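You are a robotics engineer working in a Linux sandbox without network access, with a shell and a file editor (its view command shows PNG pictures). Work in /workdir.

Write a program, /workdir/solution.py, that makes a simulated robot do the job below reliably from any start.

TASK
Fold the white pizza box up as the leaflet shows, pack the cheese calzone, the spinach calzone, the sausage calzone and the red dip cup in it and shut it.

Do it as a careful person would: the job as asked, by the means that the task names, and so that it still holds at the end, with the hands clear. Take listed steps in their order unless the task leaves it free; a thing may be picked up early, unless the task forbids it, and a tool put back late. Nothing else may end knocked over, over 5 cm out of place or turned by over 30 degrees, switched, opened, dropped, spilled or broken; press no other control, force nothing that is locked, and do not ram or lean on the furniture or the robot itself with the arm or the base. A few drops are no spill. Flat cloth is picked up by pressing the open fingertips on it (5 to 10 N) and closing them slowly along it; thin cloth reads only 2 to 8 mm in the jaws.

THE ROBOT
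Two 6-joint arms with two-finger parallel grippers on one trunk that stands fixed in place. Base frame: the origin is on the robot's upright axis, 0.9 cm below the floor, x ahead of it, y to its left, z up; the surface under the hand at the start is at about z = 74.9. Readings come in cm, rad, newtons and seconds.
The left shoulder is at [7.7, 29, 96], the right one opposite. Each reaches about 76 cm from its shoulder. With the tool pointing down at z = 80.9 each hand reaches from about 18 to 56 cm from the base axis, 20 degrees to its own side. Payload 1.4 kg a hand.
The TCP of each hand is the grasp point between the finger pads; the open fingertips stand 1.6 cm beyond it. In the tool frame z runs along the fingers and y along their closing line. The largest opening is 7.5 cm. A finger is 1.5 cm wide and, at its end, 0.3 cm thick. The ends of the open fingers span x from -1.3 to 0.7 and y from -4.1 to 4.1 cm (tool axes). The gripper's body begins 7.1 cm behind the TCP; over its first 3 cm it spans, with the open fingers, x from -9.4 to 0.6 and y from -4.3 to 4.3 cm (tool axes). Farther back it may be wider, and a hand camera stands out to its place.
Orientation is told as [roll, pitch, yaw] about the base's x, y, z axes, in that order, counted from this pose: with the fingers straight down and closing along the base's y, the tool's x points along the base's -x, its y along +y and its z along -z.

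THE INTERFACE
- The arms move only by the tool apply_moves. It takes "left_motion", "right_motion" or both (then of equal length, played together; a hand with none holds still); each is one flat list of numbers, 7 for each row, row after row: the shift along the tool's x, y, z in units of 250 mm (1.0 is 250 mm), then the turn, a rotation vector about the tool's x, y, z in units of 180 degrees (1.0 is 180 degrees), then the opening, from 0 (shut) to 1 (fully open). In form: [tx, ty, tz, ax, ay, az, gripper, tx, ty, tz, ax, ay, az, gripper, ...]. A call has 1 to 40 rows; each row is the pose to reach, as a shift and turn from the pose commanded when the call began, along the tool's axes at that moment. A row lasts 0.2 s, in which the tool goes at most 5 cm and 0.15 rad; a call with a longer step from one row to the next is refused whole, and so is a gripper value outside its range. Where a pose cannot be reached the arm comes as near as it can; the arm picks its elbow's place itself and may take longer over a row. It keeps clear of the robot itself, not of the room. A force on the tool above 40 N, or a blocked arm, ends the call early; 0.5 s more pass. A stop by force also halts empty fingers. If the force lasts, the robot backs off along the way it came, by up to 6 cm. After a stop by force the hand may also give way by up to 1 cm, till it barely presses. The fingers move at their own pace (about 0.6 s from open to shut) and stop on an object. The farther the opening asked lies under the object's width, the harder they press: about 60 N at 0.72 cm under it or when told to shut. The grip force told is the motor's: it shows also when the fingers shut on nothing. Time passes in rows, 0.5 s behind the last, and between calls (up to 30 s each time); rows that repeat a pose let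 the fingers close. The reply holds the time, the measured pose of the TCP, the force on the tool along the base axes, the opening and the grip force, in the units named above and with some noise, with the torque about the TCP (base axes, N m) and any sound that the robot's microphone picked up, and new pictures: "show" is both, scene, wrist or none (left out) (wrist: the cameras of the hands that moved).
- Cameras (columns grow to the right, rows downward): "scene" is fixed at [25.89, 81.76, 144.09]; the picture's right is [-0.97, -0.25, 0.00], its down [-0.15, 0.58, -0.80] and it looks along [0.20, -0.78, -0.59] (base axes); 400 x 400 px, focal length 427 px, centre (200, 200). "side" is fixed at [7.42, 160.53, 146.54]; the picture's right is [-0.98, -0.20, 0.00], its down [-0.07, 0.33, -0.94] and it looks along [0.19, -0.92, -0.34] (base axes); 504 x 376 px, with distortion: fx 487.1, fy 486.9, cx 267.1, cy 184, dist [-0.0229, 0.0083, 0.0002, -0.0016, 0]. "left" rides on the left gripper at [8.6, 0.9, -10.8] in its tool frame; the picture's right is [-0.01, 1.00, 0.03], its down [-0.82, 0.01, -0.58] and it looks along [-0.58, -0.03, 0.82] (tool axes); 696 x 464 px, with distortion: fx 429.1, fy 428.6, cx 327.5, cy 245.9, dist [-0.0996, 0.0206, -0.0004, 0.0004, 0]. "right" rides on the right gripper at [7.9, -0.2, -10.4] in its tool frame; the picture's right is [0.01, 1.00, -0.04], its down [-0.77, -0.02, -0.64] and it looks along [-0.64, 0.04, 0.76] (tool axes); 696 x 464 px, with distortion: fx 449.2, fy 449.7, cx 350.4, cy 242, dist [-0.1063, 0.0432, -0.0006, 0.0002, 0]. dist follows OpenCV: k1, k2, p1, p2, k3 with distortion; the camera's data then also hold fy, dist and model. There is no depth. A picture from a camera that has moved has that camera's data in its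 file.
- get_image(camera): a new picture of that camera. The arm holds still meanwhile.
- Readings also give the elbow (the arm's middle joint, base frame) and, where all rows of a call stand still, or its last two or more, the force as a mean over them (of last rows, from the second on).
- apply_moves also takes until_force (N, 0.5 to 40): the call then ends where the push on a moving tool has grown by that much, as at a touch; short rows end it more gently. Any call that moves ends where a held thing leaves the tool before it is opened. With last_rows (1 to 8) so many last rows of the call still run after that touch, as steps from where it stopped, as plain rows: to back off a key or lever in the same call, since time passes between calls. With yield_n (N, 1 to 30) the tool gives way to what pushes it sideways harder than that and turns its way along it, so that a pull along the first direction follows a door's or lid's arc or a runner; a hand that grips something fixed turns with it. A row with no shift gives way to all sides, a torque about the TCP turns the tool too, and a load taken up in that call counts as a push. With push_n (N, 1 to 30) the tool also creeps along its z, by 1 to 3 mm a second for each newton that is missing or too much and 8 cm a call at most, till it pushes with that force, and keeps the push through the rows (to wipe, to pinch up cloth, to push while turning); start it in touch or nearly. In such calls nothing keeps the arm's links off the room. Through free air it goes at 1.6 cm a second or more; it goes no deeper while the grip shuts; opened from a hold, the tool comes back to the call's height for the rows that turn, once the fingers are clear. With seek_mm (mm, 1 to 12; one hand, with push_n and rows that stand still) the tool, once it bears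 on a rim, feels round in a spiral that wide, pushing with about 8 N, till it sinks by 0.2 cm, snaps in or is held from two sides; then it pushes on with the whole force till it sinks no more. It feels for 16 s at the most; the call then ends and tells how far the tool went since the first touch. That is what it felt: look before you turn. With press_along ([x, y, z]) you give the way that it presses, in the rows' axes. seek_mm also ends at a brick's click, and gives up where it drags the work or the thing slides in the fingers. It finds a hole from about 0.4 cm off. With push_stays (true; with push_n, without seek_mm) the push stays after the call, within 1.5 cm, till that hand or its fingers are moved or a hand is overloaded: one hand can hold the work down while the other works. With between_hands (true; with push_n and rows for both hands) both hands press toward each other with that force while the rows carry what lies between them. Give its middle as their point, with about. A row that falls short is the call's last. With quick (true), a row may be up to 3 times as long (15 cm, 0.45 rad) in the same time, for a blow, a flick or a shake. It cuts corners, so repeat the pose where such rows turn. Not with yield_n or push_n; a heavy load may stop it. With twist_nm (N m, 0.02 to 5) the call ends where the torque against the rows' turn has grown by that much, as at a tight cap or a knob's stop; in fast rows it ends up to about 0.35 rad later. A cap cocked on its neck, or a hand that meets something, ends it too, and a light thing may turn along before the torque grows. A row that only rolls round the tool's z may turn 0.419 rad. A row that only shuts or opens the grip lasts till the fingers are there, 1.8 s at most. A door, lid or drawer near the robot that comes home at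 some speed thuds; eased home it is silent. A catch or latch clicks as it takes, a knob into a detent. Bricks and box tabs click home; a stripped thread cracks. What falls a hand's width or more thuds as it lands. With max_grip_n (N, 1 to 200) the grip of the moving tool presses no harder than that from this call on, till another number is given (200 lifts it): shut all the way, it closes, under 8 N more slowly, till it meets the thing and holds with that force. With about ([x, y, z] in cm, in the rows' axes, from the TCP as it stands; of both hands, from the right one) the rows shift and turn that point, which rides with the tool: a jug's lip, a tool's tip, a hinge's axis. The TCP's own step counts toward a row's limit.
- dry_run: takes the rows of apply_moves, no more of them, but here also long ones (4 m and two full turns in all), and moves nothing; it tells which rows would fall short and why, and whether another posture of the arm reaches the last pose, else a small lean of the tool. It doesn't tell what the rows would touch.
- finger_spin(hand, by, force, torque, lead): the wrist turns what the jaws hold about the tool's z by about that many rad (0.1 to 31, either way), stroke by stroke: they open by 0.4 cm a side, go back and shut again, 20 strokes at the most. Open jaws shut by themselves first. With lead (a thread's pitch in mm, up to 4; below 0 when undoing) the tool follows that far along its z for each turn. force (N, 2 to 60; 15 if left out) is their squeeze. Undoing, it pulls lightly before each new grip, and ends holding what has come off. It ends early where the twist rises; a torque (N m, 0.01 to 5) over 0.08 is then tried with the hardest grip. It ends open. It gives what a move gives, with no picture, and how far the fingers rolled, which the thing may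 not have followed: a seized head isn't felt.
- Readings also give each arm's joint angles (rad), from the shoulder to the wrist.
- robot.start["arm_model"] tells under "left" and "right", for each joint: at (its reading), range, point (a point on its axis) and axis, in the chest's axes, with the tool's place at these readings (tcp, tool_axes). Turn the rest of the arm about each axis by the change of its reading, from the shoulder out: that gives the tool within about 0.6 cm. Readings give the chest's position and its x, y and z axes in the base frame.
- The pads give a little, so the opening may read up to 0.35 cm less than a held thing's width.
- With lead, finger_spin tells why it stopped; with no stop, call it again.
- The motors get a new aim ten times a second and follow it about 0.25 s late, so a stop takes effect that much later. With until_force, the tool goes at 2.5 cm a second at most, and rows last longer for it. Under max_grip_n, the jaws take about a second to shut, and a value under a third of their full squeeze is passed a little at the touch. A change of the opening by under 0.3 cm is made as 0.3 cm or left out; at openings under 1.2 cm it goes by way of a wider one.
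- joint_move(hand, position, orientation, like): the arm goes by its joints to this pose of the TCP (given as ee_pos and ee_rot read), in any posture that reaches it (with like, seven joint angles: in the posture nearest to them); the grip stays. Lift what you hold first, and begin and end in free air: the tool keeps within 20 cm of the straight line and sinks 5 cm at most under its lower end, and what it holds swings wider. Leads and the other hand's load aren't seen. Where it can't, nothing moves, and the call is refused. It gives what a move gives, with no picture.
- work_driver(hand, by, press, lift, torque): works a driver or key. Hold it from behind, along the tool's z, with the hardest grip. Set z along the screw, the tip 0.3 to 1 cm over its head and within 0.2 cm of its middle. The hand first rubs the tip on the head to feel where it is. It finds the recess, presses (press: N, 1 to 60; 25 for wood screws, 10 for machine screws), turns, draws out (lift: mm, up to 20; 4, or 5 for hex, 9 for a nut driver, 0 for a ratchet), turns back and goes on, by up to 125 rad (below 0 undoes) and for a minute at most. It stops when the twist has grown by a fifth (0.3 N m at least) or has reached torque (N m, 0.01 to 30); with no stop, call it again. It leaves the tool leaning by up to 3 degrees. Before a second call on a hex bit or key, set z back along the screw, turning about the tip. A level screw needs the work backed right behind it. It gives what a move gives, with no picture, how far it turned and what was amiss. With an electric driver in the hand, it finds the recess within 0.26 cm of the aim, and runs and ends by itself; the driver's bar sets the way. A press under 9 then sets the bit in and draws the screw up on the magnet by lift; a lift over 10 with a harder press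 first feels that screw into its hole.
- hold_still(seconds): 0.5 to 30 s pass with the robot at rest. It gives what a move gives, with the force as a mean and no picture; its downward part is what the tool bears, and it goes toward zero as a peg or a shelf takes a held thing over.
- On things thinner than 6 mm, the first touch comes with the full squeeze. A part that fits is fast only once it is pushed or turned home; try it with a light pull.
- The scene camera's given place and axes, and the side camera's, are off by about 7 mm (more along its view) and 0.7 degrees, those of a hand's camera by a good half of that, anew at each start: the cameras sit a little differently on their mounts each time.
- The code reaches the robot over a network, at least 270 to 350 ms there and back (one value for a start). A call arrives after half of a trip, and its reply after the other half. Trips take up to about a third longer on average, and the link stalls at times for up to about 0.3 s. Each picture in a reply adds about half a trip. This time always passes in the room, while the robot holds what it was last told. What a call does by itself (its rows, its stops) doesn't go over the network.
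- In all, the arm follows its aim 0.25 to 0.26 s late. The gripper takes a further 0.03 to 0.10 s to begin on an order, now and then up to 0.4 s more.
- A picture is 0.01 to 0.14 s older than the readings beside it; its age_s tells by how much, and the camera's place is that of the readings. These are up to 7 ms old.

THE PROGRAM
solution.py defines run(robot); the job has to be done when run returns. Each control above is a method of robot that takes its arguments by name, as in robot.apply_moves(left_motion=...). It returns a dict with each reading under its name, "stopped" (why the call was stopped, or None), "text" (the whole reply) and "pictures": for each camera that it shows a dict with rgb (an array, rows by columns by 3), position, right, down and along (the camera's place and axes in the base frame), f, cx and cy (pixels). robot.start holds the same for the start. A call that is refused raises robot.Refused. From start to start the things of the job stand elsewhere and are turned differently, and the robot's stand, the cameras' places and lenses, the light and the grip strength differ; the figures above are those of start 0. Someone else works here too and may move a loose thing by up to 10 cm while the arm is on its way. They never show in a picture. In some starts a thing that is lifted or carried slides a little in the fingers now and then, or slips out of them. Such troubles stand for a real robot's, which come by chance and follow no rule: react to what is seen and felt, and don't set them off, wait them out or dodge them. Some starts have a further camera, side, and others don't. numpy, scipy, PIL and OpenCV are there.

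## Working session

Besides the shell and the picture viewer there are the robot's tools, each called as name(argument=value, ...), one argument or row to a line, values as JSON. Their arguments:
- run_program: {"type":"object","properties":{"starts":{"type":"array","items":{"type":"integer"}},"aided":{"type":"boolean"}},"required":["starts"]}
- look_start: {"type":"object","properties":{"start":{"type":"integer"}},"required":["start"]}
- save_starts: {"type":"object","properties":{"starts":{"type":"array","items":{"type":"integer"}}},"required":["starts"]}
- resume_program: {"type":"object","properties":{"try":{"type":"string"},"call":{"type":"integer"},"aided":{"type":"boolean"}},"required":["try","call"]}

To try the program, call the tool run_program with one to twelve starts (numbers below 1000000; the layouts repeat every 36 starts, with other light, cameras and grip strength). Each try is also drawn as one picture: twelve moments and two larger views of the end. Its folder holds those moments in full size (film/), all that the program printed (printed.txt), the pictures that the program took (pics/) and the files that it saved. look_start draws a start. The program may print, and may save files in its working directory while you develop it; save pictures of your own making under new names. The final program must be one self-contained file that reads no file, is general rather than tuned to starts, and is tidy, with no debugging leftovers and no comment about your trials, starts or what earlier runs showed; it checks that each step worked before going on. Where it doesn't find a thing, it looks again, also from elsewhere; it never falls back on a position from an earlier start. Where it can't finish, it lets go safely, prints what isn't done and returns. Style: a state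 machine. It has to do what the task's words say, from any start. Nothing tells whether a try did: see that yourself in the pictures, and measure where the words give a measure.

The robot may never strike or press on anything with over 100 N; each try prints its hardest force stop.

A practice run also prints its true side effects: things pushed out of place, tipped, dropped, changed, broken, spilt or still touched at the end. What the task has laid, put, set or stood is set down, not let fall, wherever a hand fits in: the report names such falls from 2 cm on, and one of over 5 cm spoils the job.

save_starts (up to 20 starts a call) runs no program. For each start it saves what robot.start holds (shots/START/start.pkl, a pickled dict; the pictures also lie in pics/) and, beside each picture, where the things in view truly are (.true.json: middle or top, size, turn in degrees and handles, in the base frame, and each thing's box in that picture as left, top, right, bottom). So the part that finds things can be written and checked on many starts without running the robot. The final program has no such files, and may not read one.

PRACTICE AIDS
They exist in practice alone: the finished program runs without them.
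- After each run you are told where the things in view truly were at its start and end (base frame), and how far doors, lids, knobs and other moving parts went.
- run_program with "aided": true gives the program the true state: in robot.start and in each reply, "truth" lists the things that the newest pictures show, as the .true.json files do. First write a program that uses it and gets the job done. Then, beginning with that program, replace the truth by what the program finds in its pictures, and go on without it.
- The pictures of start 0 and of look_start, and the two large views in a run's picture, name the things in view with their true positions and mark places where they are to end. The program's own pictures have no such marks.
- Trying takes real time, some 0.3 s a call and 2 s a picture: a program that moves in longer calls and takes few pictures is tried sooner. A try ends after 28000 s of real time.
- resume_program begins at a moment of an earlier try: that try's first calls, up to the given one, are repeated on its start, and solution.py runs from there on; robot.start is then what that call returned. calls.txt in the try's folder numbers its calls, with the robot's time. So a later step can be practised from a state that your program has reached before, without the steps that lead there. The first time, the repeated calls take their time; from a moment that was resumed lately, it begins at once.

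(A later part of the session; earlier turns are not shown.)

```bash
cd /workdir && cat dev/pack.py dev/cell.py
```

```text
# Places in the box (x, y, turn). At each, the inner finger comes down beside the end of the one before it.
SLOTS = [(-3.1, -5.0, 0), (5.1, -3.1, 90), (3.1, 5.5, 180), (-5.1, 3.3, 270)]


@functools.cache
def grasps(kind):
    """Poses of the hand in the frame of a piece of food, with their costs."""
    if kind == "cup":
        choices = itertools.product(range(0, 360, 20), [0], range(-45, 41, 5), (0, -5, 5), [0])
    else:
        choices = itertools.product((0, 180), (0, -7, 7, -14, 14), range(-45, 41, 5), (0, -5, 5), (0, -1.2, 1.2))
    out, hand = {}, hand_spheres(7.5)
    for turn, skew, tilt, cant, along in choices:
        R = rz((turn + skew) * DEG) @ rot(X * cant * DEG) @ rot(Y * tilt * DEG) @ DOWN
        low = hand[:, :3] @ R[2] - hand[:, 3]
        if low[hand[:, 2] < -2.5].min() > low.min() + 0.4 and not (skew and along):
            T = frame(R, (along - 0.9 * R[0, 2], -0.9 * R[1, 2], 0.3 * (not cant) - low.min()))
            out[turn, skew, tilt, cant, along] = T, 0.0022 * skew ** 2 + 0.004 * abs(tilt) + 0.17 * abs(cant) + 0.2 * abs(along)
    return out


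def slot_of(cell, food):
    """The nearest place in the box, and how far off it the food lies."""
    off = np.linalg.norm(np.array(SLOTS)[:, :2] - food.within(cell.B), axis=1)
    return off.argmin(), off.min()


def packed(cell, food):
    """Whether a piece of food lies in the box, clear of where the lid's wings and flap come down."""
    S = moved(inv(cell.B), food.spheres(0))
    return (np.abs(S[:, :2] - (0, 0.3)).max(1) + S[:, 3]).max() < 9.9


def slot_targets(cell, food):
    """The free places in the box, as (cost, pose in the box frame)."""
    taken = {slot_of(cell, f)[0] for f in cell.food if f is not food and cell.in_box(f)}
    if food.kind == "cup":
        return [(0, level(5.2 * np.sign(x), 0.3 + 5.9 * np.sign(y), turn, CARD / 2))
                for k, (x, y, _) in enumerate(SLOTS) if k not in taken for turn in range(0, 360, 30)]
    return [((0.1 + 0.15 * flipped) * ((k + 1) % 4 not in taken), level(*slot, CARD / 2) @ level(0, 0, 180 * flipped))
            for k, slot in enumerate(SLOTS) if k not in taken for flipped in (0, 1)]


def relay_targets(cell, cost):
    """Places on the open lid and on the base, where food can be taken up again with another grasp or by the other hand."""
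    free = [21, 25] * (not any(map(cell.on_lid, cell.food))) + [3] * (not any(map(cell.on_blank, cell.food)))
    return [(cost + 0.001 * abs(turn % 180 - 90), level(0, y, turn, CARD / 2)) for y in free for turn in range(0, 360, 30)]


def awkward(cell, P):
    """The cost of food lying at these places, too far from the shoulders or too near them."""
    reach = np.min([np.linalg.norm(P - arm.chain.base[:2], axis=-1) for arm in cell.arms.values()], 0)
    return 0.03 * np.maximum(np.abs(reach - 37) - 7, 0) + 0.04 * np.maximum(29 - P[..., 0], 0)


def aside_targets(cell, food, station):
    """Free places on the table, out of the way of the box as it goes to a station and is worked on there."""
    swept = moved(np.array([between(cell.B, station, t) for t in (0, 0.5, 1)]), outline_spheres({})).reshape(-1, 4)
    others = np.vstack([f.spheres(cell.table) for f in cell.food if f is not food] + [swept[:1]])
    poses = np.array([level(x, y, turn, cell.table) for x in range(24, 64, 3) for y in range(-51, 61, 3)
                      for turn in range(0, 180, 30) if np.hypot(*food.place - (x, y)) < 45])
    S = moved(poses, BODY[food.kind][::2])
    on_blank = Blocks(list(box_blocks(station, {}).values()) + list(box_blocks(cell.B, {}).values())).gap(S)
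    free = np.min([on_blank - 2.2, gap_between(S, swept) - 2, gap_between(S, others) - 2.5,
                   Blocks([cell.leaflet]).gap(S) - 8, cell.inland(S[..., :3]).min(1) - 3], 0)
    cost = 0.04 * np.maximum(8 - on_blank, 0) + 0.06 * np.maximum(5 - gap_between(S, others), 0)
    cost += awkward(cell, poses[:, :2, 3]) + 0.002 * np.linalg.norm(poses[:, :2, 3] - food.place, axis=1)
    return [(cost[k], inv(cell.B) @ poses[k] @ level(0, 0, turn))
            for k in [k for k in np.argsort(cost) if free[k] > 0][:90] for turn in (0, 180)]


class Carry:
    """Takes a piece of food to the best of some targets, each given as (cost, pose in the box frame)."""

    LOOK = shift(3, 0, -9)
    changes = ()

    def __init__(self, cell, food, targets):
        self.cell, self.food, self.targets = cell, food, targets
        self.tried = cell.tried[food]
        self.score, self.ease, self.choice = -9.0, -9.0, None
        self.plan()

    def plan(self):
        cell, table = self.cell.without(self.food), grasps(self.food.kind)
        source = inv(cell.B) @ self.food.pose(cell.table)
        others = np.vstack([f.spheres(cell.table) for f in cell.food if not cell.in_box(f)] + [np.zeros((1, 4))])
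        fingers = moved(self.food.pose(cell.table) @ np.array([T for T, _ in table.values()]), finger_spheres(7.5))
        crowded = dict(zip(table, 0.4 * np.maximum(1.8 - gap_between(fingers, others), 0)))
        picks = Ways(table, lambda *key: table[key][1] + crowded[key],
                     lambda *key: [source @ T for T in (table[key][0] @ self.LOOK, table[key][0], above(table[key][0], 8))],
                     7.5, margin=-0.5 if cell.in_box(self.food) else 0.3)
        for arm in cell.arms.values():
            found = {pick.key: pick for pick in picks.rank(cell, arm, cell.B, self.tried) if not pick.blockers}
            self.ease = max([self.ease] + [pick.score for pick in found.values()])
            found = dict(itertools.islice(found.items(), len(self.targets) and 2000 // len(self.targets) + 1))
            puts = found and Ways([(*key, n) for key in found for n in range(len(self.targets))],
                                  lambda *key: 1 - found[key[:-1]].score + self.targets[key[-1]][0],
                                  lambda *key: [above(self.targets[key[-1]][1], z) @ table[key[:-1]][0] for z in (8, 0)],
                                  6, margin=-1).rank(cell, arm, cell.B)
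            if puts and puts[0].score > self.score:
                self.score, self.choice = puts[0].score, puts[0]

    def perform(self):
        cell, food, arm = self.cell, self.food, self.choice.arm
        cell.park(arm.other)
        grasp, expected = grasps(food.kind)[self.choice.key[:-1]][0], food.pose(cell.table)
        arm.go(expected @ grasp @ self.LOOK, 7.5, show="wrist")
        food.doubt += 1
        cell.watch()
        if food.kind == "cup":
            food.yaw = yaw_of(expected)
        distance, angle = apart(food.pose(cell.table), expected)
        if food in cell.food and distance < 2 and angle < 0.2:
            self.tried.append((arm.name, self.choice.key[:-1]))
            self.bring(arm, self.pick(arm, grasp))

    def bring(self, arm, held):
        """Sets the food down at its target or, if the box is no longer there, where it came from."""
        cell, target = self.cell, self.targets[self.choice.key[-1]][1]
        arm.go(cell.B @ above(target, 8) @ held, show="wrist")
        try:
            cell.confirm_box()
        except Fault:
            arm.go(self.food.pose(cell.table + 8) @ held)
            self.put(arm, held, self.food.pose(cell.table + CARD))
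            raise
        self.put(arm, held, cell.B @ target)

    def pick(self, arm, grasp):
        """Takes the food low down with a light grip; gives the hand's pose in the food's frame."""
        cell, food = self.cell, self.food
        T = food.pose(cell.table) @ grasp
        arm.line(above(T, 3.2))
        arm.settle(0.2)
        arm.line(above(T, 0.3), step=0.8)
        arm.settle(0.2)
        touch_down(arm, T, TIP)
        floor = lowest(moved(arm.pose(), finger_spheres(7.5))) + 0.1
        # The hand keeps a height best when it comes to it from above.
        T = food.pose(floor) @ grasp
        arm.line([above(T, 2), T], step=0.8)
        for _ in range(2):
            high = (arm.pose() - T)[2, 3]
            if high > 0.15:
                arm.line(above(arm.target(), -high))
        arm.send([arm.slack()], 0, 10, max_grip_n=4)
        self.feel(arm)
        held = inv(food.pose(floor)) @ arm.pose()
        held[:2, 3] += held[:2, 1] * ((grasp - held)[:2, 3] @ held[:2, 1])
        cell.food.remove(food)
        arm.burden = moved(inv(held), BODY[food.kind])
        arm.line(above(T, 7.5 if cell.on_blank(food) else 3), step=0.8)
        self.feel(arm)
        return held

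    def feel(self, arm):
        if not 3.2 < arm.width < 6.3:
            raise Fault(f"the {self.food.kind} is not between the fingers")

    def put(self, arm, held, target):
        cell, food = self.cell, self.food
        arm.line(above(target, np.clip((arm.target() - target @ held)[2, 3] - 0.8, 2, 6.8)) @ held)
        arm.settle(0.4)
        arm.line(target @ held, step=0.8)
        arm.settle(0.3, 2)
        self.feel(arm)
        arm.jaws(min(7.5, arm.width + 1.2), max_grip_n=200, loose=True)
        food.put(arm.pose() @ inv(held))
        cell.food.append(food)
        arm.burden = arm.burden[:0]
        self.tried.clear()
        arm.rise(9, show="wrist")
        cell.study()
        cell.watch()
        if food.doubt > 0.6:
            cell.watch(view(cell, arm, target[:3, 3], 30))


def strokes(cell, food):
    """The best of the free ways to slide a piece of food, as {(direction, length): cost}."""
    blocks, out = Blocks([cell.leaflet] + cell.without(food).things()), {}
    for turn, length in itertools.product(range(0, 360, 20), (6, 11, 17)):
        path = food.spheres(cell.table) + np.linspace(0, length, 7)[:, None, None] * np.r_[rz(turn * DEG) @ X, 0]
        gap = np.minimum(blocks.gap(path), cell.inland(path[..., :3]).min(1) - 3)
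        gain = awkward(cell, food.place) - awkward(cell, path[-1, :, :2].mean(0))
        if gain > -0.05 and (gap[1:] > np.clip(gap[0] - 0.2, -0.7, 2)).all():
            out[turn, length] = 0.05 * max(6 - gap[-1], 0) + 0.016 * length - 2 * gain
    return dict(sorted(out.items(), key=lambda item: item[1])[:12])


class Rake:
    """Slides a piece of food that lies where it cannot be grasped, with the shut fingers set down behind it."""

    STANCES = stances((0, 15, 30, 42, 51, 58), 30)
    changes = ()

    def __init__(self, cell, food):
        self.cell, self.food, self.tried = cell, food, cell.tried["Rake", "food"]
        costs, body = strokes(cell, food), food.spheres(0) - (*food.place, 0, 0)
        along = {turn: rz(turn * DEG) @ X for turn, _ in costs}
        rear = {turn: (body[:, 3] - body[:, :3] @ a)[np.abs(body[:, :3] @ cross(Z, a)) < 1.5].max() for turn, a in along.items()}
        # A stroke is made with the tips trailing; the flatter the fingers lie, the more they may rest on the food.
        keys = [(turn, length, behind, *stance) for turn, length in costs for stance, R in self.STANCES.items()
                for behind, flat in ((1.5, -0.1), (0.3, 0.6), (-0.8, 0.7)) if -R[:, 2] @ along[turn] > flat]

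        def poses(turn, length, behind, *stance):
            R, a = self.STANCES[stance], along[turn]
            height = max(0, 2 + (behind + 1.3) * R[2, 2] / max(-R[:, 2] @ a, 0.05))
            T = inv(cell.B) @ placed(R, (*food.place, cell.table + height) - (rear[turn] + behind) * a)
            return [shift(*(s * a + z * Z) @ cell.B[:3, :3]) @ T for s, z in ((0, 4), (0, 0), (length + 1, 0), (length, 6))]

        ways = keys and Ways(keys, lambda turn, length, behind, *_: costs[turn, length] + 0.25 * (1.5 - behind), poses, 0, margin=0.3)
        choices = [c for arm in cell.arms.values() if ways for c in ways.rank(cell.without(food), arm, cell.B, self.tried)]
        self.choice = max((c for c in choices if not c.blockers), key=lambda c: c.score, default=None)

    def perform(self):
        cell, food, arm = self.cell, self.food, self.choice.arm
        (turn, length), start = self.choice.key[:2], np.r_[food.place, cell.table]
        along, (hover, low) = rz(turn * DEG) @ X, cell.B @ self.choice.poses[:2]
        food.doubt += 1
        cell.watch(view(cell, arm, start, 32))
        if food not in cell.food or np.linalg.norm(food.place - start[:2]) > 1:
            return
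        self.tried.append((arm.name, self.choice.key))
        cell.park(arm.other)
        arm.go(hover, 0)
        arm.settle(0.3)
        arm.line(low, step=0.8)
        arm.bear(-2.5 * Z)
        arm.nudge((length + 1) * along, 0.8, push=2 * along - 2 * Z, loose=True)
        arm.rise(6, -along)
        food.put(shift(*length * along) @ food.pose(0))
        cell.watch(view(cell, arm, start + 0.6 * length * along, 38))
class Cell:
    """The robot and what it knows of the things before it."""

    def __init__(self, robot):
        self.robot = robot
        self.arms = {name: Arm(self, name) for name in SIDE}
        self.box = Belief({"scene": Errors(), **{name: arm.err for name, arm in self.arms.items()}})
        self.food, self.edges, self.clicks = [], [], 0
        self.tried = collections.defaultdict(list)
        # Until the leaflet has been seen, the hands keep out of all the room where it may stand.
        self.leaflet = (np.eye(4), (50, -50, 0), (100, 50, 101))
        self.take(robot.start)
        self.mounts = {shot.camera: shot.mount for shot in self.fresh}

    @property
    def B(self):
        return self.box.B

    @property
    def ang(self):
        return self.box.angles

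    @property
    def table(self):
        return self.B[2, 3] - CARD / 2

    def call(self, control, **arguments):
        return self.take(getattr(self.robot, control)(**arguments))

    def take(self, reply):
        for arm in self.arms.values():
            arm.update(reply)
        self.clicks += str(reply.get("heard")).count("click")
        self.fresh = [self.shot(p, c) for c, p in (reply.get("pictures") or {}).items() if c in self.box.errors]
        return reply

    def shot(self, picture, camera):
        shot = Shot(picture, camera, self.arms[camera].read if camera in SIDE else None)
        self.box.place(shot)
        for name, arm in self.arms.items():
            shot.hide(np.vstack([arm.spheres(), moved(arm.pose(), arm.burden)]), 0.4 if name == camera else 1.0)
        shot.hide_block(*TRUNK[0])
        return shot

    def snap(self, camera):
        self.call("get_image", camera=camera)
        return self.fresh[0]

    def study(self, shots=None):
        """Learns from the pictures that agree with the box as it is known; tells whether none disagreed."""
        return min(self.box.study(shot)[1] for shot in shots or self.fresh) >= 0

    def weigh(self, shots, T=None, guess=None):
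        """The evidence of these pictures, and the sum of their verdicts, for the box lying about at T or for a guess."""
        trial = copy.deepcopy(self.box)
        trial.assume(guess or {})
        if T is not None:
            trial.B = T
            trial.loosen(2, 3)
        return np.sum([trial.study(copy.copy(shot)) for shot in shots], 0)

    def find_box(self, shots, span, turn):
        """Searches one picture after the other for the box, till most of them agree on a place."""
        lids = [{}] + [SHUT, {"back": 10, "lid": 0}] * int(self.ang["back"] > 12)
        trials = [(*self.weigh(shots, self.B, lid), self.B, lid, shots) for lid in lids]
        for k, shot in enumerate(shots):
            if k and max(trials, key=lambda t: t[0])[1] > 0.6 * len(shots):
                break
            self.box.place(shot)
            order = shots[k:] + shots[:k]
            trials += [(*self.weigh(order, T, lid), T, lid, order)
                       for lid in lids for T in search_box(shot, self.B, {**self.ang, **lid}, span, turn)]
        evidence, _, T, lid, order = max(trials, key=lambda t: t[0])
        if evidence < 50:
            raise Fault("the box is not in sight")
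        self.box.assume(lid)
        self.shift_box(T)
        self.study(order)

    def shift_box(self, T):
        """Takes note that the box, with what lies in it, has come to about this pose."""
        for food in filter(self.in_box, self.food):
            food.put(T @ inv(self.B) @ food.pose(0))
        self.box.B = T
        self.box.loosen(2, 3.5)

    def in_box(self, food):
        return np.abs(food.within(self.B)).max() < 10

    def on_lid(self, food):
        return (np.abs(food.within(self.B) - (0, 24)) < (10, 14)).all()

    def on_blank(self, food):
        return self.in_box(food) or self.on_lid(food)

    def confirm_box(self):
        """Makes sure by the fresh pictures that the box still lies where the work was planned."""
        before, shots = self.B, self.fresh
        if not self.study():
            shots = [self.snap("scene")] + [s for s in shots if s.camera in SIDE]
            others = [T for T in search_box(shots[0], before, self.ang, 12.5, 30) if apart(T, before)[0] > 2]
            if any(self.weigh(shots, T)[0] > self.weigh(shots, before)[0] for T in others):
                raise Fault("the box has moved")
            self.box.loosen(1.5, 3)
            self.study(shots)
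        if apart(before, self.B)[0] > 3.5:
            raise Fault("the box has moved")

    def inspect(self, shots, names):
        """Measures these creases anew, and any other whose panel does not show where it should."""
        box, before = self.box, dict(self.ang)
        box.assume()
        for name in NAMES[1:]:
            if name in names or sum(fit["support"][name] for fit in map(box.fit, shots) if fit) < -4:
                options = guesses("front" if box.latched and name in LATCHED else name)
                # A latched front has no angles to adjust, so it cannot gain from stray edges as the others do.
                box.assume(max([{}] + options, key=lambda guess: self.weigh(shots, guess=guess)[0] + 3 * (not guess)
                               + 70 * (guess is LATCHED)))
        if max((box.study(shot)[1] for shot in shots), default=0) < 1:
            box.assume(before)
            raise Fault("the box does not look as it should")

    def map(self, shot):
        raised = [b for b in box_blocks(self.B, self.ang).values() if b[0][2, 2] < 0.95]
        self.box.place(shot)
        return Map(shot, self.table, raised + [self.leaflet])

    def watch(self, shots=None):
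        """Keeps track of the food by these pictures."""
        for view in map(self.map, shots or self.fresh):
            self.food = [f for f in self.food if not view.lacks(f)]
            for new in view.food():
                old = min((f for f in self.food if f.kind == new.kind), key=new.off, default=None)
                if not old or old.off(new) > 2.5 + max(old.doubt, new.doubt):
                    self.food += [new] * bool(self.inland(np.r_[new.place, 0]) > -4)
                    continue
                old.score += new.score
                if new.doubt < old.doubt or old.off(new) > 1 + 2.5 * new.doubt:
                    old.place, old.yaw, old.doubt = new.place, new.yaw, new.doubt
        self.food.sort(key=lambda f: -f.score)
        self.food = [f for kind, n in WANTED.items() for f in [g for g in self.food if g.kind == kind][:n]]

    def food_missing(self):
        return len(self.food) < sum(WANTED.values())

    def inland(self, P):
        """How far points lie inside the table's edges."""
        return np.min([apply(inv(T), P)[..., 0] for T in self.edges], 0)

    def fixed(self):
        return TRUNK + [self.leaflet]

    def things(self):
        food = [(f.pose(self.table), (-4, -2.5, 0), (4, 2.5, 2.5)) for f in self.food]
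        return food + list(box_blocks(self.B, self.ang).values())

    def without(self, food):
        """The cell as it would be without this piece of food."""
        cell = copy.copy(self)
        cell.food = [f for f in self.food if f is not food]
        return cell

    def gauge(self, arm, width):
        """A function that tells how far the arm, at given joint angles, stays from everything."""
        blocks = Blocks(self.fixed() + self.things())
        other = arm.other.spheres()[SPARSE]

        def gap(q):
            S = arm_spheres(arm.chain, q, width)
            laden = np.concatenate([S, moved(arm.chain.fk(q), arm.burden)], -2)
            return np.min([blocks.gap(laden), lowest(laden) - self.table,
                           gap_between(S[..., SPARSE, :], other) - 2, own_gap(arm.chain, S)], 0)

        return gap

    def park(self, *arms):
        for arm in arms:
            s = SIDE[arm.name]
            T = pose_of([27, 44 * s, 97], [0, -0.15, 0.5 * s])
            if apart(arm.pose(), T)[0] > 3:
                arm.go(T, 7.5)
```

```bash
cd /workdir && cat dev/arm.py
```

```text
class Fault(Exception):
    """A step did not go as planned."""


class Arm:
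    """Moves one arm. Poses are true ones; the motors' friction and the reading's error are allowed for."""

    DEAD = np.array([0.0055, 0.0055, 0.0035, 0.018, 0.017, 0.013])
    SAG = np.array([0, 0.004, 0.0025, 0.001, 0, 0])
    STIFF = np.array([80.0, 80, 80, 15, 10, 10])
    # How far (cm) the fingertips stay behind their reading for each newton that they push with.
    GIVE = 0.045

    def __init__(self, cell, name):
        self.cell, self.name = cell, name
        self.chain = Chain(name, cell.robot.start["arm_model"][name])
        self.err = Errors(self.chain)
        self.offset = np.eye(4)
        self.trim = np.zeros((2, 6))
        self.burden = np.zeros((0, 4))
        self.update(cell.robot.start)
        self.grip = self.width / 7.5
        self.restart()

    def restart(self):
        self.cmd, self.goal, self.cancelled = self.read.copy(), self.q.copy(), None
        self.way, self.load = np.zeros(6), np.zeros(6)

    def resync(self):
        """In free air, commands the present pose outright, as it is not sure where a failed move left the command."""
        T = self.read
        self.cell.call("joint_move", hand=self.name, position=T[:3, 3].tolist(), orientation=rpy_of(T).tolist(),
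                       like=self.chain.reading(self.q).tolist())
        self.restart()
        self.cmd = T

    def cancel(self):
        """A stop cancels the commands of both arms; the aim of a push is kept in mind."""
        self.cancelled, self.cmd = self.cmd if self.load.any() else None, self.read.copy()

    def resumed(self, count):
        """A motion of so many rows that takes a cancelled push up again."""
        if self.cancelled is None:
            return {}
        return self.motion([between(self.cmd, self.cancelled, min((k + 1) / 4, 1)) for k in range(count)], [self.grip] * count)

    def accept(self):
        """Takes the place where the arm has got to as its goal."""
        self.goal = self.q.copy()

    def update(self, reply):
        if self.name + "_ee_pos" in reply:
            self.read = pose_of(reply[self.name + "_ee_pos"], reply[self.name + "_ee_rot"])
            self.q = self.chain.ik(self.read)[0]
            self.width = reply[self.name + "_grip_width"]
            self.squeeze = reply[self.name + "_gripper_force"]
            self.force = np.array(reply[self.name + "_contact_force"])

    @property
    def other(self):
        return self.cell.arms["left" if self.name == "right" else "right"]

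    def pose(self):
        return self.err.true(self.read) @ self.offset

    def target(self):
        return self.err.true(self.chain.fk(self.goal)) @ self.offset

    def reading(self, T):
        """What is read when the tool truly stands at T."""
        return self.err.read(T @ inv(self.offset))

    def solve(self, readings):
        """Joint angles for poses as they are read."""
        Q, room = self.chain.ik(readings)
        if room.min() < min(self.chain.ik(self.read)[1], 0) - 0.06:
            raise Fault(f"{self.name} arm: the pose is out of its range")
        return np.clip(Q, self.chain.low + 0.02, self.chain.high - 0.02)

    def spheres(self):
        return arm_spheres(self.chain, self.chain.ik(self.pose())[0], self.width)

    def aims(self, Q, push=(0, 0, 0), spot=TIP):
        """Poses to command for these joint angles, so that the tool's spot pushes with that force."""
        out, before = [], self.load
        for k, q in enumerate(Q):
            way = np.clip(self.way + (q - self.goal) / 0.003, -1, 1)
            full = np.r_[push, cross(self.chain.fk(q)[:3, :3] @ spot, push)]
            load = before + (full - before) * min(1, (k + 1) / min(len(Q), 3))
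            # The motors take up their friction over several rows, or the force read jumps.
            n = int(np.abs(way - self.way)[:3].max() / (0.6 if np.linalg.norm(push) > 10 else 1.1)) + 1
            for t in np.arange(1, n + 1) / n:
                p, w, f = (a + t * (b - a) for a, b in ((self.goal, q), (self.way, way), (self.load, load)))
                J = self.chain.jacobian(p)
                friction = w * (self.DEAD + 0.00055 * np.abs(J[2])) + ((1 - w) * self.trim[0] + (1 + w) * self.trim[1]) / 2
                out.append(self.chain.fk(p + friction - self.SAG + J.T @ f / 100 / self.STIFF))
            self.goal, self.way, self.load = q, way, load
        return out

    def join(self, aims):
        """Fills in aims where a step would be too long for one row."""
        out = []
        for A, B in zip([self.cmd] + aims, aims):
            d, a = apart(A, B)
            n = int(max(d / 4.8, a / 0.145)) + 1
            out += [between(A, B, (i + 1) / n) for i in range(n)]
        return out

    def motion(self, aims, grips):
        """The rows through these aims, which from now on count as commanded."""
        rows = [(*D[:3, 3] / 25, *rotvec(D[:3, :3]) / np.pi, grip) for D, grip in zip(inv(self.cmd) @ aims, grips)]
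        self.cmd, self.grip, self.cancelled = aims[-1], rows[-1][-1], None
        return {self.name + "_motion": np.ravel(rows).tolist()}

    def send(self, aims, width=None, hold=1, loose=False, **options):
        """Plays the aims. The opening goes to width (cm), or through a list of widths.

        A loose move goes on where the fingers lose what is between them.
        """
        hold = hold if self.other.cancelled is None else max(hold, 4 - len(aims))
        aims = self.join(aims + [aims[-1] if aims else self.cmd] * hold)
        grips = np.atleast_1d(self.grip if width is None else np.divide(width, 7.5))
        grips = np.interp(np.arange(len(aims)), np.linspace(0, max(len(aims) - hold - 1, 1), len(grips)), grips)
        show = options.pop("show", "none")
        for k in range(0, len(aims), 40):
            passed = [self.cmd] + aims[k:k + 40]
            reply = self.cell.call("apply_moves", **self.motion(passed[1:], grips[k:]), **self.other.resumed(len(passed) - 1),
                                   show=show if k + 40 >= len(aims) else "none", **options)
            if reply["stopped"]:
                self.cancel()
                self.other.cancel()
                if "held thing left" in reply["stopped"] and (loose or self.other.name + " hand" in reply["stopped"]):
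                    done = min(k + int(re.search(r"row (\d+)", reply["stopped"])[1]), len(aims) - 1)
                    return self.send(aims[done:], grips[done:] * 7.5, 0, loose, show=show)
                self.restart()
                raise Fault(f"{self.name} arm: {reply['stopped']}")
            short = re.search(r"out of reach.*row (\d+): (.*?); short by ([\d.]+)", reply["text"])
            if short:
                A, B = passed[int(short[1]) - 1:][:2]
                self.cmd = between(B, A, min(1, float(short[3]) / (apart(A, B)[0] + 1e-6)))
                self.accept()
                raise Fault(f"{self.name} arm: {short[2]}")
        return reply

    def line(self, poses, step=1.5, turn=0.1, push=(0, 0, 0), spot=TIP, **options):
        """Straight lines through the poses."""
        path, A = [], self.chain.fk(self.goal)
        for T in np.reshape(poses, (-1, 4, 4)):
            B = self.reading(T)
            d, a = apart(A, B)
            n = int(max(d / step, a / turn) - 1e-6) + 1
            path += [between(A, B, (i + 1) / n) for i in range(n)]
            A = B
        return self.send(self.aims(self.solve(np.array(path)), push, spot), **options)

    def through(self, poses, push, spots, widths=None, **options):
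        """Goes on from where it has got to through close poses, each with its own spot and opening."""
        self.accept()
        aims, openings = [], [self.grip * 7.5]
        for k, (T, spot) in enumerate(zip(poses, spots)):
            more = self.aims([self.solve(self.reading(T))], push, spot)
            aims += more
            openings += openings[-1:] * (len(more) - 1) + [widths[k] if widths else openings[-1]]
        return self.send(aims, openings[1:], loose=True, **options)

    def nudge(self, way, step=1.5, **options):
        """A straight move from where the hand has got to."""
        self.accept()
        return self.line(shift(*way) @ self.pose(), step, **options)

    def bear(self, push, spot=TIP, rows=3, **options):
        """Pushes, where the hand has got to, with this force."""
        self.accept()
        return self.send(self.aims([self.goal] * rows, push, spot), loose=True, **options)

    def rise(self, height, aside=(0, 0, 0), **options):
        """Ends any push and lifts the hand, toward the shoulder as far as its reach demands."""
        self.accept()
        T = self.pose()
        home = unit((self.chain.base - T[:3, 3]) * (1, 1, 0))
        ends = [shift(*(height * Z + aside + back * home)) @ T for back in (0, 1, 2, -1, 4, -3)]
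        end = max(ends, key=lambda E: min(self.chain.ik(self.reading(E))[1], 0))
        return self.line([T] * (1 + self.load.any()) + [end], loose=True, **options)

    def jaws(self, width, rows=3, **options):
        return self.send([], width, rows, **options)

    def slack(self):
        """The aim that takes the strain off the joints, so that the hand does not creep on."""
        self.goal, self.way, self.load = self.q.copy(), np.zeros(6), np.zeros(6)
        return self.chain.fk(self.goal - self.SAG)

    def adapt(self, rate):
        """Learns each joint's friction, in the way that it last went, from how far it stayed short."""
        short = np.clip(self.goal - self.q, -0.02, 0.02) * (np.abs(self.way) > 0.9)
        self.trim[(self.way > 0).astype(int), range(6)] += rate * short

    def settle(self, within=0.15, tries=3):
        """In free air, takes out what the arm has stayed short of its goal."""
        for _ in range(tries):
            d, a = apart(self.read, self.chain.fk(self.goal))
            if d < within and a < 0.025:
                break
            self.adapt(0.7)
            short = self.goal - self.q
            self.way = np.where(np.abs(short) > 0.003, np.sign(short), self.way)
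            self.send(self.aims([self.goal]))

    def go(self, T, width=None, **options):
        """Goes to a pose through free air."""
        end = self.solve(self.reading(T))
        gap = self.cell.gauge(self, max(self.width, width or 0))
        self.trim *= 0.5
        Q = [q for a, b in self.route(self.goal, end, gap) for q in self.steps(a, b, 3.4, 0.115)]
        return self.send(self.aims(self.lowered(Q, gap) if len(self.burden) else Q), width, **options)

    def lowered(self, Q, gap):
        """The path, brought as far down as there is room, so that what the hand carries has no long way to fall."""
        T, down = self.chain.fk(np.array(Q)), np.eye(4) - shift(*Z)
        height, drop = lowest(moved(T, self.burden)) - self.cell.table, np.zeros(len(Q))
        for _ in range(30):
            trial = np.clip(height - 3, 0, drop + 0.5)
            q, room = self.chain.ik(T + trial[:, None, None] * down)
            drop = np.where((room > 0.03) & (gap(q) > 2.9), trial, drop)
        run = np.cumsum(np.r_[0, np.linalg.norm(np.diff(T[:, :2, 3], axis=0), axis=1) + 0.3])
        eased = (height - drop - 0.5 * np.abs(run - run[:, None])).max(1)
        return self.chain.ik(T + np.maximum(height - eased, 0)[:, None, None] * down)[0]

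    def steps(self, a, b, step, turn):
        T = self.chain.fk(np.linspace(a, b, 5))
        d, w = np.max([apart(A, B) for A, B in zip(T, T[1:])], 0) * 4
        return np.linspace(a, b, int(max(d / step, w / turn)) + 2)[1:]

    def route(self, start, end, gap):
        """Legs in joint space that keep clear of everything; the ends may lie closer than the rest."""
        ends = [(self.chain.fk(q), min(gap(q) - 0.3, 2.5)) for q in (start, end)]

        def clear(a, b):
            Q = self.steps(a, b, 1.5, 0.08)
            P = self.chain.fk(Q)[:, :3, 3]
            need = np.min([g + 0.2 * np.linalg.norm(P - T[:3, 3], axis=1) for T, g in ends], 0)
            return (gap(Q) > np.minimum(need, 2.5)).all()

        def raised(q, T):
            ways = [T @ shift(0, 0, -back) for back in (0, 4)]
            Q, room = self.chain.ik(np.array([shift(0, 0, up) @ A for up in (5, 10) for A in ways]))
            return [p for p in Q[room > 0.05] if clear(q, p)]

        if clear(start, end):
            return [(start, end)]
        trees = [[[q]] + [[q, p] for p in raised(q, T)] for q, (T, _) in zip((start, end), ends)]
        for a in trees[0]:
            for b in trees[1]:
                if clear(a[-1], b[-1]):
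                    return list(zip(a + b[::-1], (a + b[::-1])[1:]))
        rng = np.random.default_rng(0)
        for k in range(1500):
            target = np.clip(start + (end - start) * rng.random() + rng.normal(0, 0.6, 6),
                             self.chain.low + 0.1, self.chain.high - 0.1)
            joined = []
            for tree in trees[::1 if k % 2 else -1]:
                near = min(tree, key=lambda p: np.linalg.norm(p[-1] - target))
                if not joined:
                    target = near[-1] + (target - near[-1]) * min(1, 0.7 / np.linalg.norm(target - near[-1]))
                if self.chain.ik(self.chain.fk(target))[1] < 0.05 or not clear(near[-1], target):
                    break
                tree.append(near + [target])
                joined.append(tree)
            if len(joined) == 2:
                nodes, legs = trees[0][-1] + trees[1][-1][-2::-1], []
                while len(nodes) > 1:
                    far = next(j for j in range(len(nodes) - 1, 0, -1) if j == 1 or clear(nodes[0], nodes[j]))
                    legs.append((nodes[0], nodes[far]))
                    nodes = nodes[far:]
                return legs
        raise Fault(f"{self.name} arm: no free way")
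```

```bash
cd /workdir && cat dev/folds.py
```

```text
def touch_down(arm, T, spot):
    """Lowers a fingertip until it rests lightly on what lies under it at the pose T."""
    arm.line(above(T, -0.6), step=0.8)
    arm.bear(-4 * Z, spot, 2)
    arm.accept()


class Pinch(Step):
    """Lifts a flat panel: one finger holds its parent down by the crease, the other takes the edge, the hand rolls."""

    LEAN, PRESS, DRAW, SQUEEZE = 3.3, 24, 6.5, 18

    def __init__(self, cell, name):
        super().__init__(cell, name)
        self.depth, self.middle = depth_of(name) - CARD * (name == "inner"), middle(name)
        self.inside = 6.95 - self.depth
        places = (0, -2.5, 2.5) if name == "inner" else (0, -3, 3, -6, 6) if "side" in name else (0, -4, 4)

        def poses(*key):
            return ([self.pose(key, 7.5, -self.inside, -self.LEAN, z)[0] for z in (7, CARD / 2)]
                    + [self.pose(key, self.depth, 0, roll)[0] for roll in (key[3] / 2, key[3])])

        def mark(x):
            return lambda fore, flip, u, roll: apply(self.C, (x, u + self.middle, 0))

        self.ways = Ways(itertools.product(range(-40, 41, 10), (1, -1), places, (46, 36)),
                         lambda fore, flip, u, roll: 0.01 * abs(fore) + 0.015 * abs(u) + 0.015 * (46 - roll),
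                         poses, (7.5, 7.5, 6, 6), family(name))
        self.ways.resting(mark(-1.2), lambda inland: 9 * (inland < 1))
        self.ways.resting(mark(self.depth), lambda inland: 0.35 * (np.abs(inland) < 1.6))

    def pose(self, key, width, x, roll, z=CARD / 2):
        T, spot = leaning(key[0], key[1], roll, (x, key[2] + self.middle, z), -width / 2 - 0.1)
        return self.C @ T, spot

    def work(self, arm, key, plan):
        cell = self.cell
        self.approach(arm, plan.work.poses[0], 7.5)
        T, spot = self.pose(key, 7.5, -self.inside, -self.LEAN)
        T, (out, along) = cell.B @ T, self.H[:3, :2].T
        arm.line(above(T, 2))
        arm.settle(0.2)
        arm.line([above(T, 1), T, above(T, -0.25)], step=0.8)
        # The fingers close while they press lightly, as they would chatter under the full push.
        arm.bear(-6 * Z, spot * (1, 0.3, 1), 2)
        arm.send([arm.cmd] * 6, np.linspace(7.5, self.depth + 1.0, 7)[1:], loose=True)
        arm.bear(-self.PRESS * Z - self.DRAW / 2 * out, spot * (1, 0.3, 1))
        spot, start = self.pose(key, arm.width, 0, 0)[1], arm.pose()
        arm.jaws(0, loose=True, max_grip_n=12)
        if arm.width > self.depth - 0.8:
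            rolls = np.r_[0, np.linspace(0, key[3], key[3] // 4 + 1)]
            arm.through([hinge(apply(start, spot), -along, roll * DEG) @ start for roll in rolls],
                        -self.PRESS * Z - self.DRAW * out, [spot] * len(rolls), max_grip_n=self.SQUEEZE)
        arm.jaws(min(arm.width + 0.35, 7.5), loose=True, max_grip_n=200)
        arm.accept()
        arm.line([arm.pose()] * 2 + [above(arm.pose(), 1.2)], loose=True)
        arm.line([above(arm.pose(), 3), cell.B @ plan.work.poses[0]], width=7.5, loose=True)
        cell.ang[self.name] = 15


class Fold(Step):
    """A step in which a finger pushes a panel round its crease."""

    def swing(self, arm, start, end, pose, push, lead=20, steer=False):
        """Follows pose(angle) = (pose, fingertip, opening), each stretch from where the hand has truly got to."""
        box, grid = self.cell.box, np.arange(start, end + 8)
        track = np.array([apply(inv(self.C) @ T, spot) * (1, 0, 1) for T, spot, _ in map(pose, grid)])
        angle, extra, bias, stuck = start, 0.0, np.zeros(3), 0
        for _ in range(30):
            to, force, held = min(angle + lead, end + 4), push(angle + 5), arm.other.pose()
            poses, spots, widths = zip(*map(pose, np.linspace(angle, to, 4)[1:]))
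            more = extra * unit(force)
            give = shift(*arm.GIVE * more)
            arm.through([give @ shift(*self.H[:3, :3] @ bias) @ box.B @ T for T in poses], force + more, spots, widths, hold=0)
            # Where the box slides, it takes the fingers along that hold it down.
            box.B = shift(*(apply(arm.other.pose(), TIP) - apply(held, TIP)) * (1, 1, 0)) @ box.B
            tip = spots[-1] * (1, arm.width / max(widths[-1], 0.1), 1)
            off = track - apply(inv(give @ self.H) @ arm.pose(), tip) * (1, 0, 1)
            k = np.linalg.norm(off, axis=1).argmin()
            stuck = (stuck + 1) * (extra == 9 and grid[k] < angle + 2)
            angle, bias = grid[k], steer * np.clip(0.9 * bias + 0.5 * off[k], -0.8, 0.8)
            extra = np.clip(extra + np.clip(2.5 * (to - angle) / lead - 0.75, -1, 1.5), 0, 9)
            if angle >= end - 5 or stuck == 3:
                break
        return angle

    def passes(self, *angles):
        """The panel, with all that hangs on it, at these angles."""
        return Blocks([box_blocks(np.eye(4), {**self.cell.ang, self.name: a})[n] for a in angles for n in family(self.name)])

    def across(self, angle):
        """The direction in which a panel at this angle moves on."""
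        return (self.H @ bent(angle))[:3, 2]


class Sweep(Fold):
    """Bends a lifted panel so far over, with the outer finger of the open hand, that it springs back to upright."""

    # The crease's torque (N cm) for each degree by which it is strained.
    SPRING = 0.4

    def __init__(self, cell, name, top):
        super().__init__(cell, name)
        self.top, self.start, self.depth, self.middle = top, cell.ang[name], depth_of(name), middle(name)
        self.changes, self.swept = family(name), self.passes(100, 125, 150, 170)

        def poses(*key):
            return [above(self.pose(key, angle, out)[0], z) for angle, out, z in
                    ((self.start, 1.2, 6), (self.start, 1.2, 0), (90, 0, 0), (top + 5, 0, 0), (80, 3.5, 6))]

        self.ways = Ways(itertools.product(range(-40, 41, 10), (1, -1), (0, -3, 3, -6, 6), (-20, -10, -4)),
                         lambda fore, flip, u, roll: 0.005 * abs(fore) + 0.02 * abs(u) + 0.1 * (roll > -5),
                         poses, 7.5, family(name))
        self.ways.resting(lambda fore, flip, u, roll: apply(self.C, (0, u + self.middle, 0)), lambda inland: 0.15 * (inland < 2))
        self.helps = holds(18, 22, 26, 30, 34) if PANELS[name][0] == "lid" else holds(-8, -4, 0, 4, 8)

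    def mismatch(self, key, places):
        return 0.04 * np.abs(apply(inv(self.C), places)[:, 1] - self.middle - key[2])

    def pose(self, key, angle, out=0.0, under=2.2):
        """The finger bears on the panel's edge with its pad or, when the panel leans away, on its face with its tip."""
        fore, flip, u, roll = key
        if angle < 90 + roll:
            p = apply(bent(angle), (self.depth, 0, -CARD / 2))
            p = p - bent(roll)[:3, 2] * min(under, p[2])
        else:
            p = apply(bent(angle), (self.depth - under, 0, -CARD / 2 - 0.15 * np.sin((angle - 90 - roll) * DEG)))
        T, spot = leaning(fore, flip, roll, p + (out, u + self.middle, 0), 3.75)
        return self.C @ T, spot, 7.5

    def work(self, arm, key, plan):
        cell = self.cell
        self.approach(arm, plan.work.poses[0], 7.5)
        start, out = cell.ang[self.name], self.H[:3, 0]
        under = self.meet_edge(arm, key, start)
        arm.other.bear(5 * out - 20 * Z)
        if start < 70:
            self.swing(arm, start, 80, lambda a: self.pose(key, a, np.interp(a, (35, 70), (0, -0.4)), under),
                       lambda a: self.across(a) * np.interp(a - start, (0, 50), (1.5, 3)) - out * np.interp(a, (35, 70), (6.5, 0)))
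        self.bend_over(arm, key, start)
        arm.accept()
        arm.line([shift(*1.5 * out + 4 * Z) @ arm.pose(), cell.B @ plan.work.poses[-1]], 1, loose=True)
        cell.ang[self.name] = 0.6 * self.top

    def meet_edge(self, arm, key, start):
        """Brings the finger to the panel's edge, along the table if that is low; tells how far its tip is under it."""
        cell, out, height = self.cell, self.H[:3, 0], self.depth * np.sin(start * DEG)
        T, spot, _ = self.pose(key, start, 1.2, height)
        on_table = height < 2.6 and cell.inland(apply(cell.B @ T, spot)) > 1
        under = height if on_table else min(2.1, height - 0.45)
        T = cell.B @ self.pose(key, start, 1.2, under)[0]
        arm.line(above(T, under + 2))
        arm.settle(0.5)
        if on_table:
            touch_down(arm, T, spot)
        else:
            arm.line(T, step=0.8)
            arm.settle(0.2)
        T, force = cell.B @ self.pose(key, start, 0, under)[0], np.interp(start, (30, 60), (5, 0))
        arm.line(T, 0.4, push=-force * out - on_table * Z, spot=spot)
        if start < 30:
            # A low panel does not give way, so the touch tells where its crease is.
            miss = (apply(arm.pose(), spot) - apply(T, spot)) @ (self.H @ bent(key[3]))[:3, 0] + force * arm.GIVE
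            self.C = self.C @ shift(np.clip(miss, -0.7, 0.9), 0, 0)
        return under

    def bend_over(self, arm, key, start):
        """The fingertip keeps its height till the panel leans well away, or it would slide down into the crease."""
        def under(angle):
            return np.interp(angle, (90, 125), (1.85, 1.5))

        def push(angle):
            strain = np.clip(angle - start, 5, 0.4 * angle + 12)
            return (self.C @ bent(angle))[:3, 2] * self.SPRING * strain / (self.depth - under(angle))

        def pose(angle):
            T, spot, width = self.pose(key, angle, 0, under(angle))
            return shift(*arm.GIVE * push(angle)) @ T, spot, width

        self.swing(arm, 70, self.top, pose, lambda angle: self.cell.B[:3, :3] @ push(angle), 14, True)
        # The crease sets while it is held.
        arm.jaws(7.5, 12, loose=True)


def overhang(R, way):
    """How far the shut fingers stand out in this level direction beyond their tip."""
    S = moved(frame(R), finger_spheres(0))
    up, ahead = S[:, 2] - S[:, 2].min(), S[:, :3] @ way + S[:, 3]
    return ahead[up < 4].max() - ahead[up < 0.4].max()


def touching(T, block, away):
    """The tool pose, moved away until its shut fingers just touch the block."""
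    s = np.arange(-0.5, 7, 0.05)
    hit = np.nonzero(Blocks([block]).gap(moved(T, finger_spheres(0)) + s[:, None, None] * np.r_[away, 0]) < 0)[0]
    return shift(*away * (s[hit[-1]] if len(hit) else 0)) @ T


class Ear(Fold):
    """Bends an ear of a raised side in with the shut fingers."""

    def __init__(self, cell, name, top):
        super().__init__(cell, name)
        self.top, self.start, self.angles, self.side = top, cell.ang[name], dict(cell.ang), PANELS[name][0]
        self.depth, self.middle = depth_of(name), middle(name)
        face = {a: (self.C @ bent(a))[:3, 2] for a in (self.start, 0, 50, 100, top)}
        self.tips = [apply(self.C @ bent(a), (self.depth - 1.7, self.middle, -out)) + z * Z for a, out, z in
                     ((self.start, 2.5, 5), (self.start, 2.5, -1), (45, 0.5, -1), (90, 0.5, 0), (top, 0.5, 0), (70, 0.5, 5))]

        def cost(*key):
            R = STANCES[key]
            return 0.004 * key[0] + 0.2 * overhang(R, face[top]) + 0.03 * sum(overhang(R, face[a]) for a in (0, 50, 100))

        def poses(*key):
            back = face[self.start] * overhang(STANCES[key], face[self.start])
            return [placed(STANCES[key], tip - back * (k < 2)) for k, tip in enumerate(self.tips)]

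        self.ways = Ways([key for key, R in STANCES.items() if overhang(R, face[top]) < 1.5 and overhang(R, face[0]) < 2.2],
                         cost, poses, 0, family(self.side))
        self.helps, self.swept = holds(-8, 0, 8, 18, 26), self.passes(45, 90, 120, top)

    def mismatch(self, key, places):
        return 9 * (np.linalg.norm(places[:, :2] - self.tips[4][:2], axis=1) < 7)

    def pose(self, key, angle, out=0.0):
        P = self.C @ bent(angle)
        tip = apply(P, (self.depth - np.interp(angle, (40, 100), (1.3, 1.9)), self.middle, 0))
        away = unit(P[:3, 2] * (-1, -1, 0))
        T = touching(placed(STANCES[key], tip - np.interp(angle, (40, 100), (1.4, 0.5)) * Z),
                     box_blocks(np.eye(4), {**self.angles, self.name: angle})[self.name], away)
        return shift(*away * out) @ T, TIP, 0

    def work(self, arm, key, plan):
        cell, up = self.cell, shift(*5 * self.C[:3, 1] * np.sign(self.C[2, 1]))
        self.approach(arm, up @ self.pose(key, self.start, 1.3)[0], 0)
        start = cell.ang[self.name]
        first = self.pose(key, start, 1.5)[0]
        arm.line([cell.B @ up @ first, cell.B @ first], step=1)
        arm.settle(0.2)
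        self.swing(arm, start - 10, self.top, lambda a: self.pose(key, a),
                   lambda a: self.across(a) * 0.007 * max(a, 20), 28)
        back = [cell.B @ self.pose(key, a)[0] for a in np.linspace(self.top, 0.55 * self.top - 15, 7)]
        arm.accept()
        arm.line(back)
        arm.rise(6)
        cell.ang[self.name] = 0.55 * self.top


class Roll(Fold):
    """Raises the front wall, rolls the inner wall over the front ears and presses its tabs home.

    The hand's path is told by the inner wall's slope, the sum of the three creases' angles.
    """

    HEEL = np.array([-9.0, 0, -7.1])
    STATION = (40.5, 9, 177)

    def __init__(self, cell):
        super().__init__(cell, "front")
        front, bend = cell.ang["front"], cell.ang["rim"] + cell.ang["inner"]
        self.start = front + bend
        self.fronts = (front, front + 8, max(front + 10, 76))
        self.slopes = np.add(self.fronts, (bend, max(bend + 15, 35), max(bend + 15, 50)))
        self.level = max(self.slopes[-1], 172)

        def poses(*key):
            return ([above(self.carried(key, a, out)[0], z) for a, out, z in ((self.start, 1.5, 5), (self.start, 1.5, 0), (120, 0, 0))]
                    + [self.rolled(key, a)[0] for a in (180, 268)] + [self.heeled(key, 31)])

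        self.ways = Ways([(fore * s, s, u * s) for fore in range(-30, 11, 10) for s in (1, -1) for u in (3.5, 5)],
                         lambda fore, flip, u: 0.005 * abs(fore) + 0.02 * abs(u), poses, (0, 0, 0, 5, 5, 2), PANELS)
        self.ways.resting(lambda fore, flip, u: apply(self.C, (12.5, u, 0)), lambda inland: 0.2 * (inland < 1.5) + 0.3 * (np.abs(inland) < 1.5))
        self.helps = holds(1, 4)

    def mismatch(self, key, places):
        return 0.02 * np.abs(places[:, 0])

    def straddled(self, key, slope, front, reach, lean, gap=None, out=0.0):
        """One finger is this far along the inner wall; the other is shut on it, or backs the front wall at a gap."""
        rim = np.interp(slope, (20, 60, 200, 270), (0, 12, 14, 70))
        P = bent(front) @ shift(5.31, 0, 0) @ bent(rim) @ shift(0.68, 0, 0) @ bent(slope - front - rim)
        p = apply(P, (reach, 0, -0.3))
        if slope < 95 - lean:
            edge, along = apply(P, (5.27, 0, -0.3)), bent(95 - lean)[:3, 0]
            p = edge - along * min(5.27 - reach, edge[2] / along[2])
        width = 0 if gap is None else np.clip((5.31 * np.cos(front * DEG) + gap - p[0]) / np.cos(lean * DEG), 1.3, 7.5)
        T, spot = leaning(key[0], key[1], -lean, p + (out, key[2], 0), -width / 2 - 0.1)
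        return self.C @ T, spot, width

    def carried(self, key, a, out=0.0):
        return self.straddled(key, a, np.interp(a, self.slopes, self.fronts), np.interp(a, (100, 150), (3.4, 3.7)),
                              np.interp(a, (90, 175), (35, 26)), np.interp(a, (110, 150), (0, 1.2)) if a > 110 else None, out)

    def rolled(self, key, a):
        return self.straddled(key, a, np.interp(a, (180, 230), (77, 86)), np.interp(a, (235, 260), (3.6, 3.3)),
                              np.interp(a, (180, 200, 240), (30, 17, 0)), 0.1)

    def heeled(self, key, tilt):
        return self.C @ leaning(tilt * key[1], key[1], 0, (-0.34, key[2], 2.6))[0]

    def work(self, arm, key, plan):
        cell = self.cell
        self.approach(arm, plan.work.poses[0], self.carried(key, self.start)[2])
        self.get_under(arm, key)
        cell.clicks = 0
        if self.raise_wall(arm, key):
            cell.ang["front"] = 48
            if self.roll_over(arm, key):
                self.press_home(arm)
        self.let_go(arm)

    def get_under(self, arm, key):
        """Brings the fingertip under the inner wall, along the table if its edge is low."""
        cell, out = self.cell, self.H[:3, 0]
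        T, spot, _ = self.carried(key, self.start)
        height, T = apply(T, spot)[2], cell.B @ T
        inland = cell.inland(apply(T, spot) + 1.5 * out)
        if height > 1 or inland < 1:
            T = above(T, 0 if height > 1 else -0.5 if inland < -1.5 else 0.2)
            arm.line(shift(*1.8 * out if self.start < 110 else -1.5 * self.across(self.start)) @ T)
            arm.settle(0.3)
            arm.line(T)
            return
        T = shift(*1.5 * out - height * Z) @ T
        arm.line(above(T, 2))
        arm.settle(0.5)
        touch_down(arm, T, spot)
        high = lowest(moved(arm.pose(), finger_spheres(arm.width))) + 0.12 - cell.table
        arm.offset = arm.offset @ shift(0, 0, 0.6 * np.clip(high, -0.7, 0.7))
        arm.nudge(-1.7 * out, 0.4, push=-5 * out - Z, spot=spot)

    def raise_wall(self, arm, key):
        """Lifts the inner wall, and with it the front wall, and lays it level; tells whether that worked."""
        def push(a):
            here, there = (apply(self.cell.B @ T, spot) for T, spot, _ in (self.carried(key, a), self.carried(key, a + 8)))
            return unit(there - here) * np.interp(a, (150, 178), (3, 7)) - self.H[:3, 0] * np.interp(a, (20, 90), (3.5, 0))

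        return self.swing(arm, self.start, self.level, lambda a: self.carried(key, a), push, steer=True) > 150

    def roll_over(self, arm, key):
        """Draws the outer finger up to the front wall and rolls the inner wall down; tells whether the jaws hold both."""
        B = self.cell.B
        rows = np.linspace((self.level, 76, 3.7, 26, 1.2), (self.level + 4, 77, 3.6, 30, 0.1), 6)
        poses, spots, widths = zip(*(self.straddled(key, *row) for row in rows))
        arm.through([B @ T for T in poses], -7 * Z, spots, widths)
        if self.swing(arm, self.level, 258, lambda a: self.rolled(key, a),
                      lambda a: -Z * np.interp(a, (215, 250), (9, 4)), steer=True) < 235:
            return False
        arm.accept()
        arm.line([B @ self.heeled(key, key[0] * key[1])] * 3, width=1.25, loose=True)
        arm.line([B @ self.heeled(key, t) for t in np.linspace(key[0] * key[1], 29, 8)], turn=0.07, loose=True)
        return 0.55 < arm.width < 2

    def press_home(self, arm):
        """A firm squeeze brings the tabs over their slots; when the jaws open, the heel of the hand drives them in."""
        for force in (22, 25, 27, 29, 31, 31):
            for width in (0.3, 1.3):
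                arm.jaws(width, 4, loose=True)
                arm.bear(-force * Z, self.HEEL)
            if self.cell.clicks >= 2:
                break

    def let_go(self, arm):
        arm.bear((0, 0, 0))
        arm.jaws(max(arm.width, 5), loose=True)
        arm.rise(8)


class Latch(Roll):
    """Presses the tabs home where the front wall stays rolled without their having clicked."""

    def __init__(self, cell):
        Step.__init__(self, cell, "front")
        self.ways = Ways([(0, s, u * s) for s in (1, -1) for u in (2, 3.5, 5)], lambda fore, flip, u: 0.02 * abs(u),
                         lambda *key: [above(self.heeled(key, 29), z) for z in (6, 0)], 4, PANELS)
        self.helps = holds(1, 4)

    def work(self, arm, key, plan):
        self.approach(arm, plan.work.poses[0], 4)
        arm.line(self.cell.B @ above(plan.work.poses[1], 0.8), step=1)
        arm.settle(0.3)
        self.press_home(arm)
        self.let_go(arm)
```

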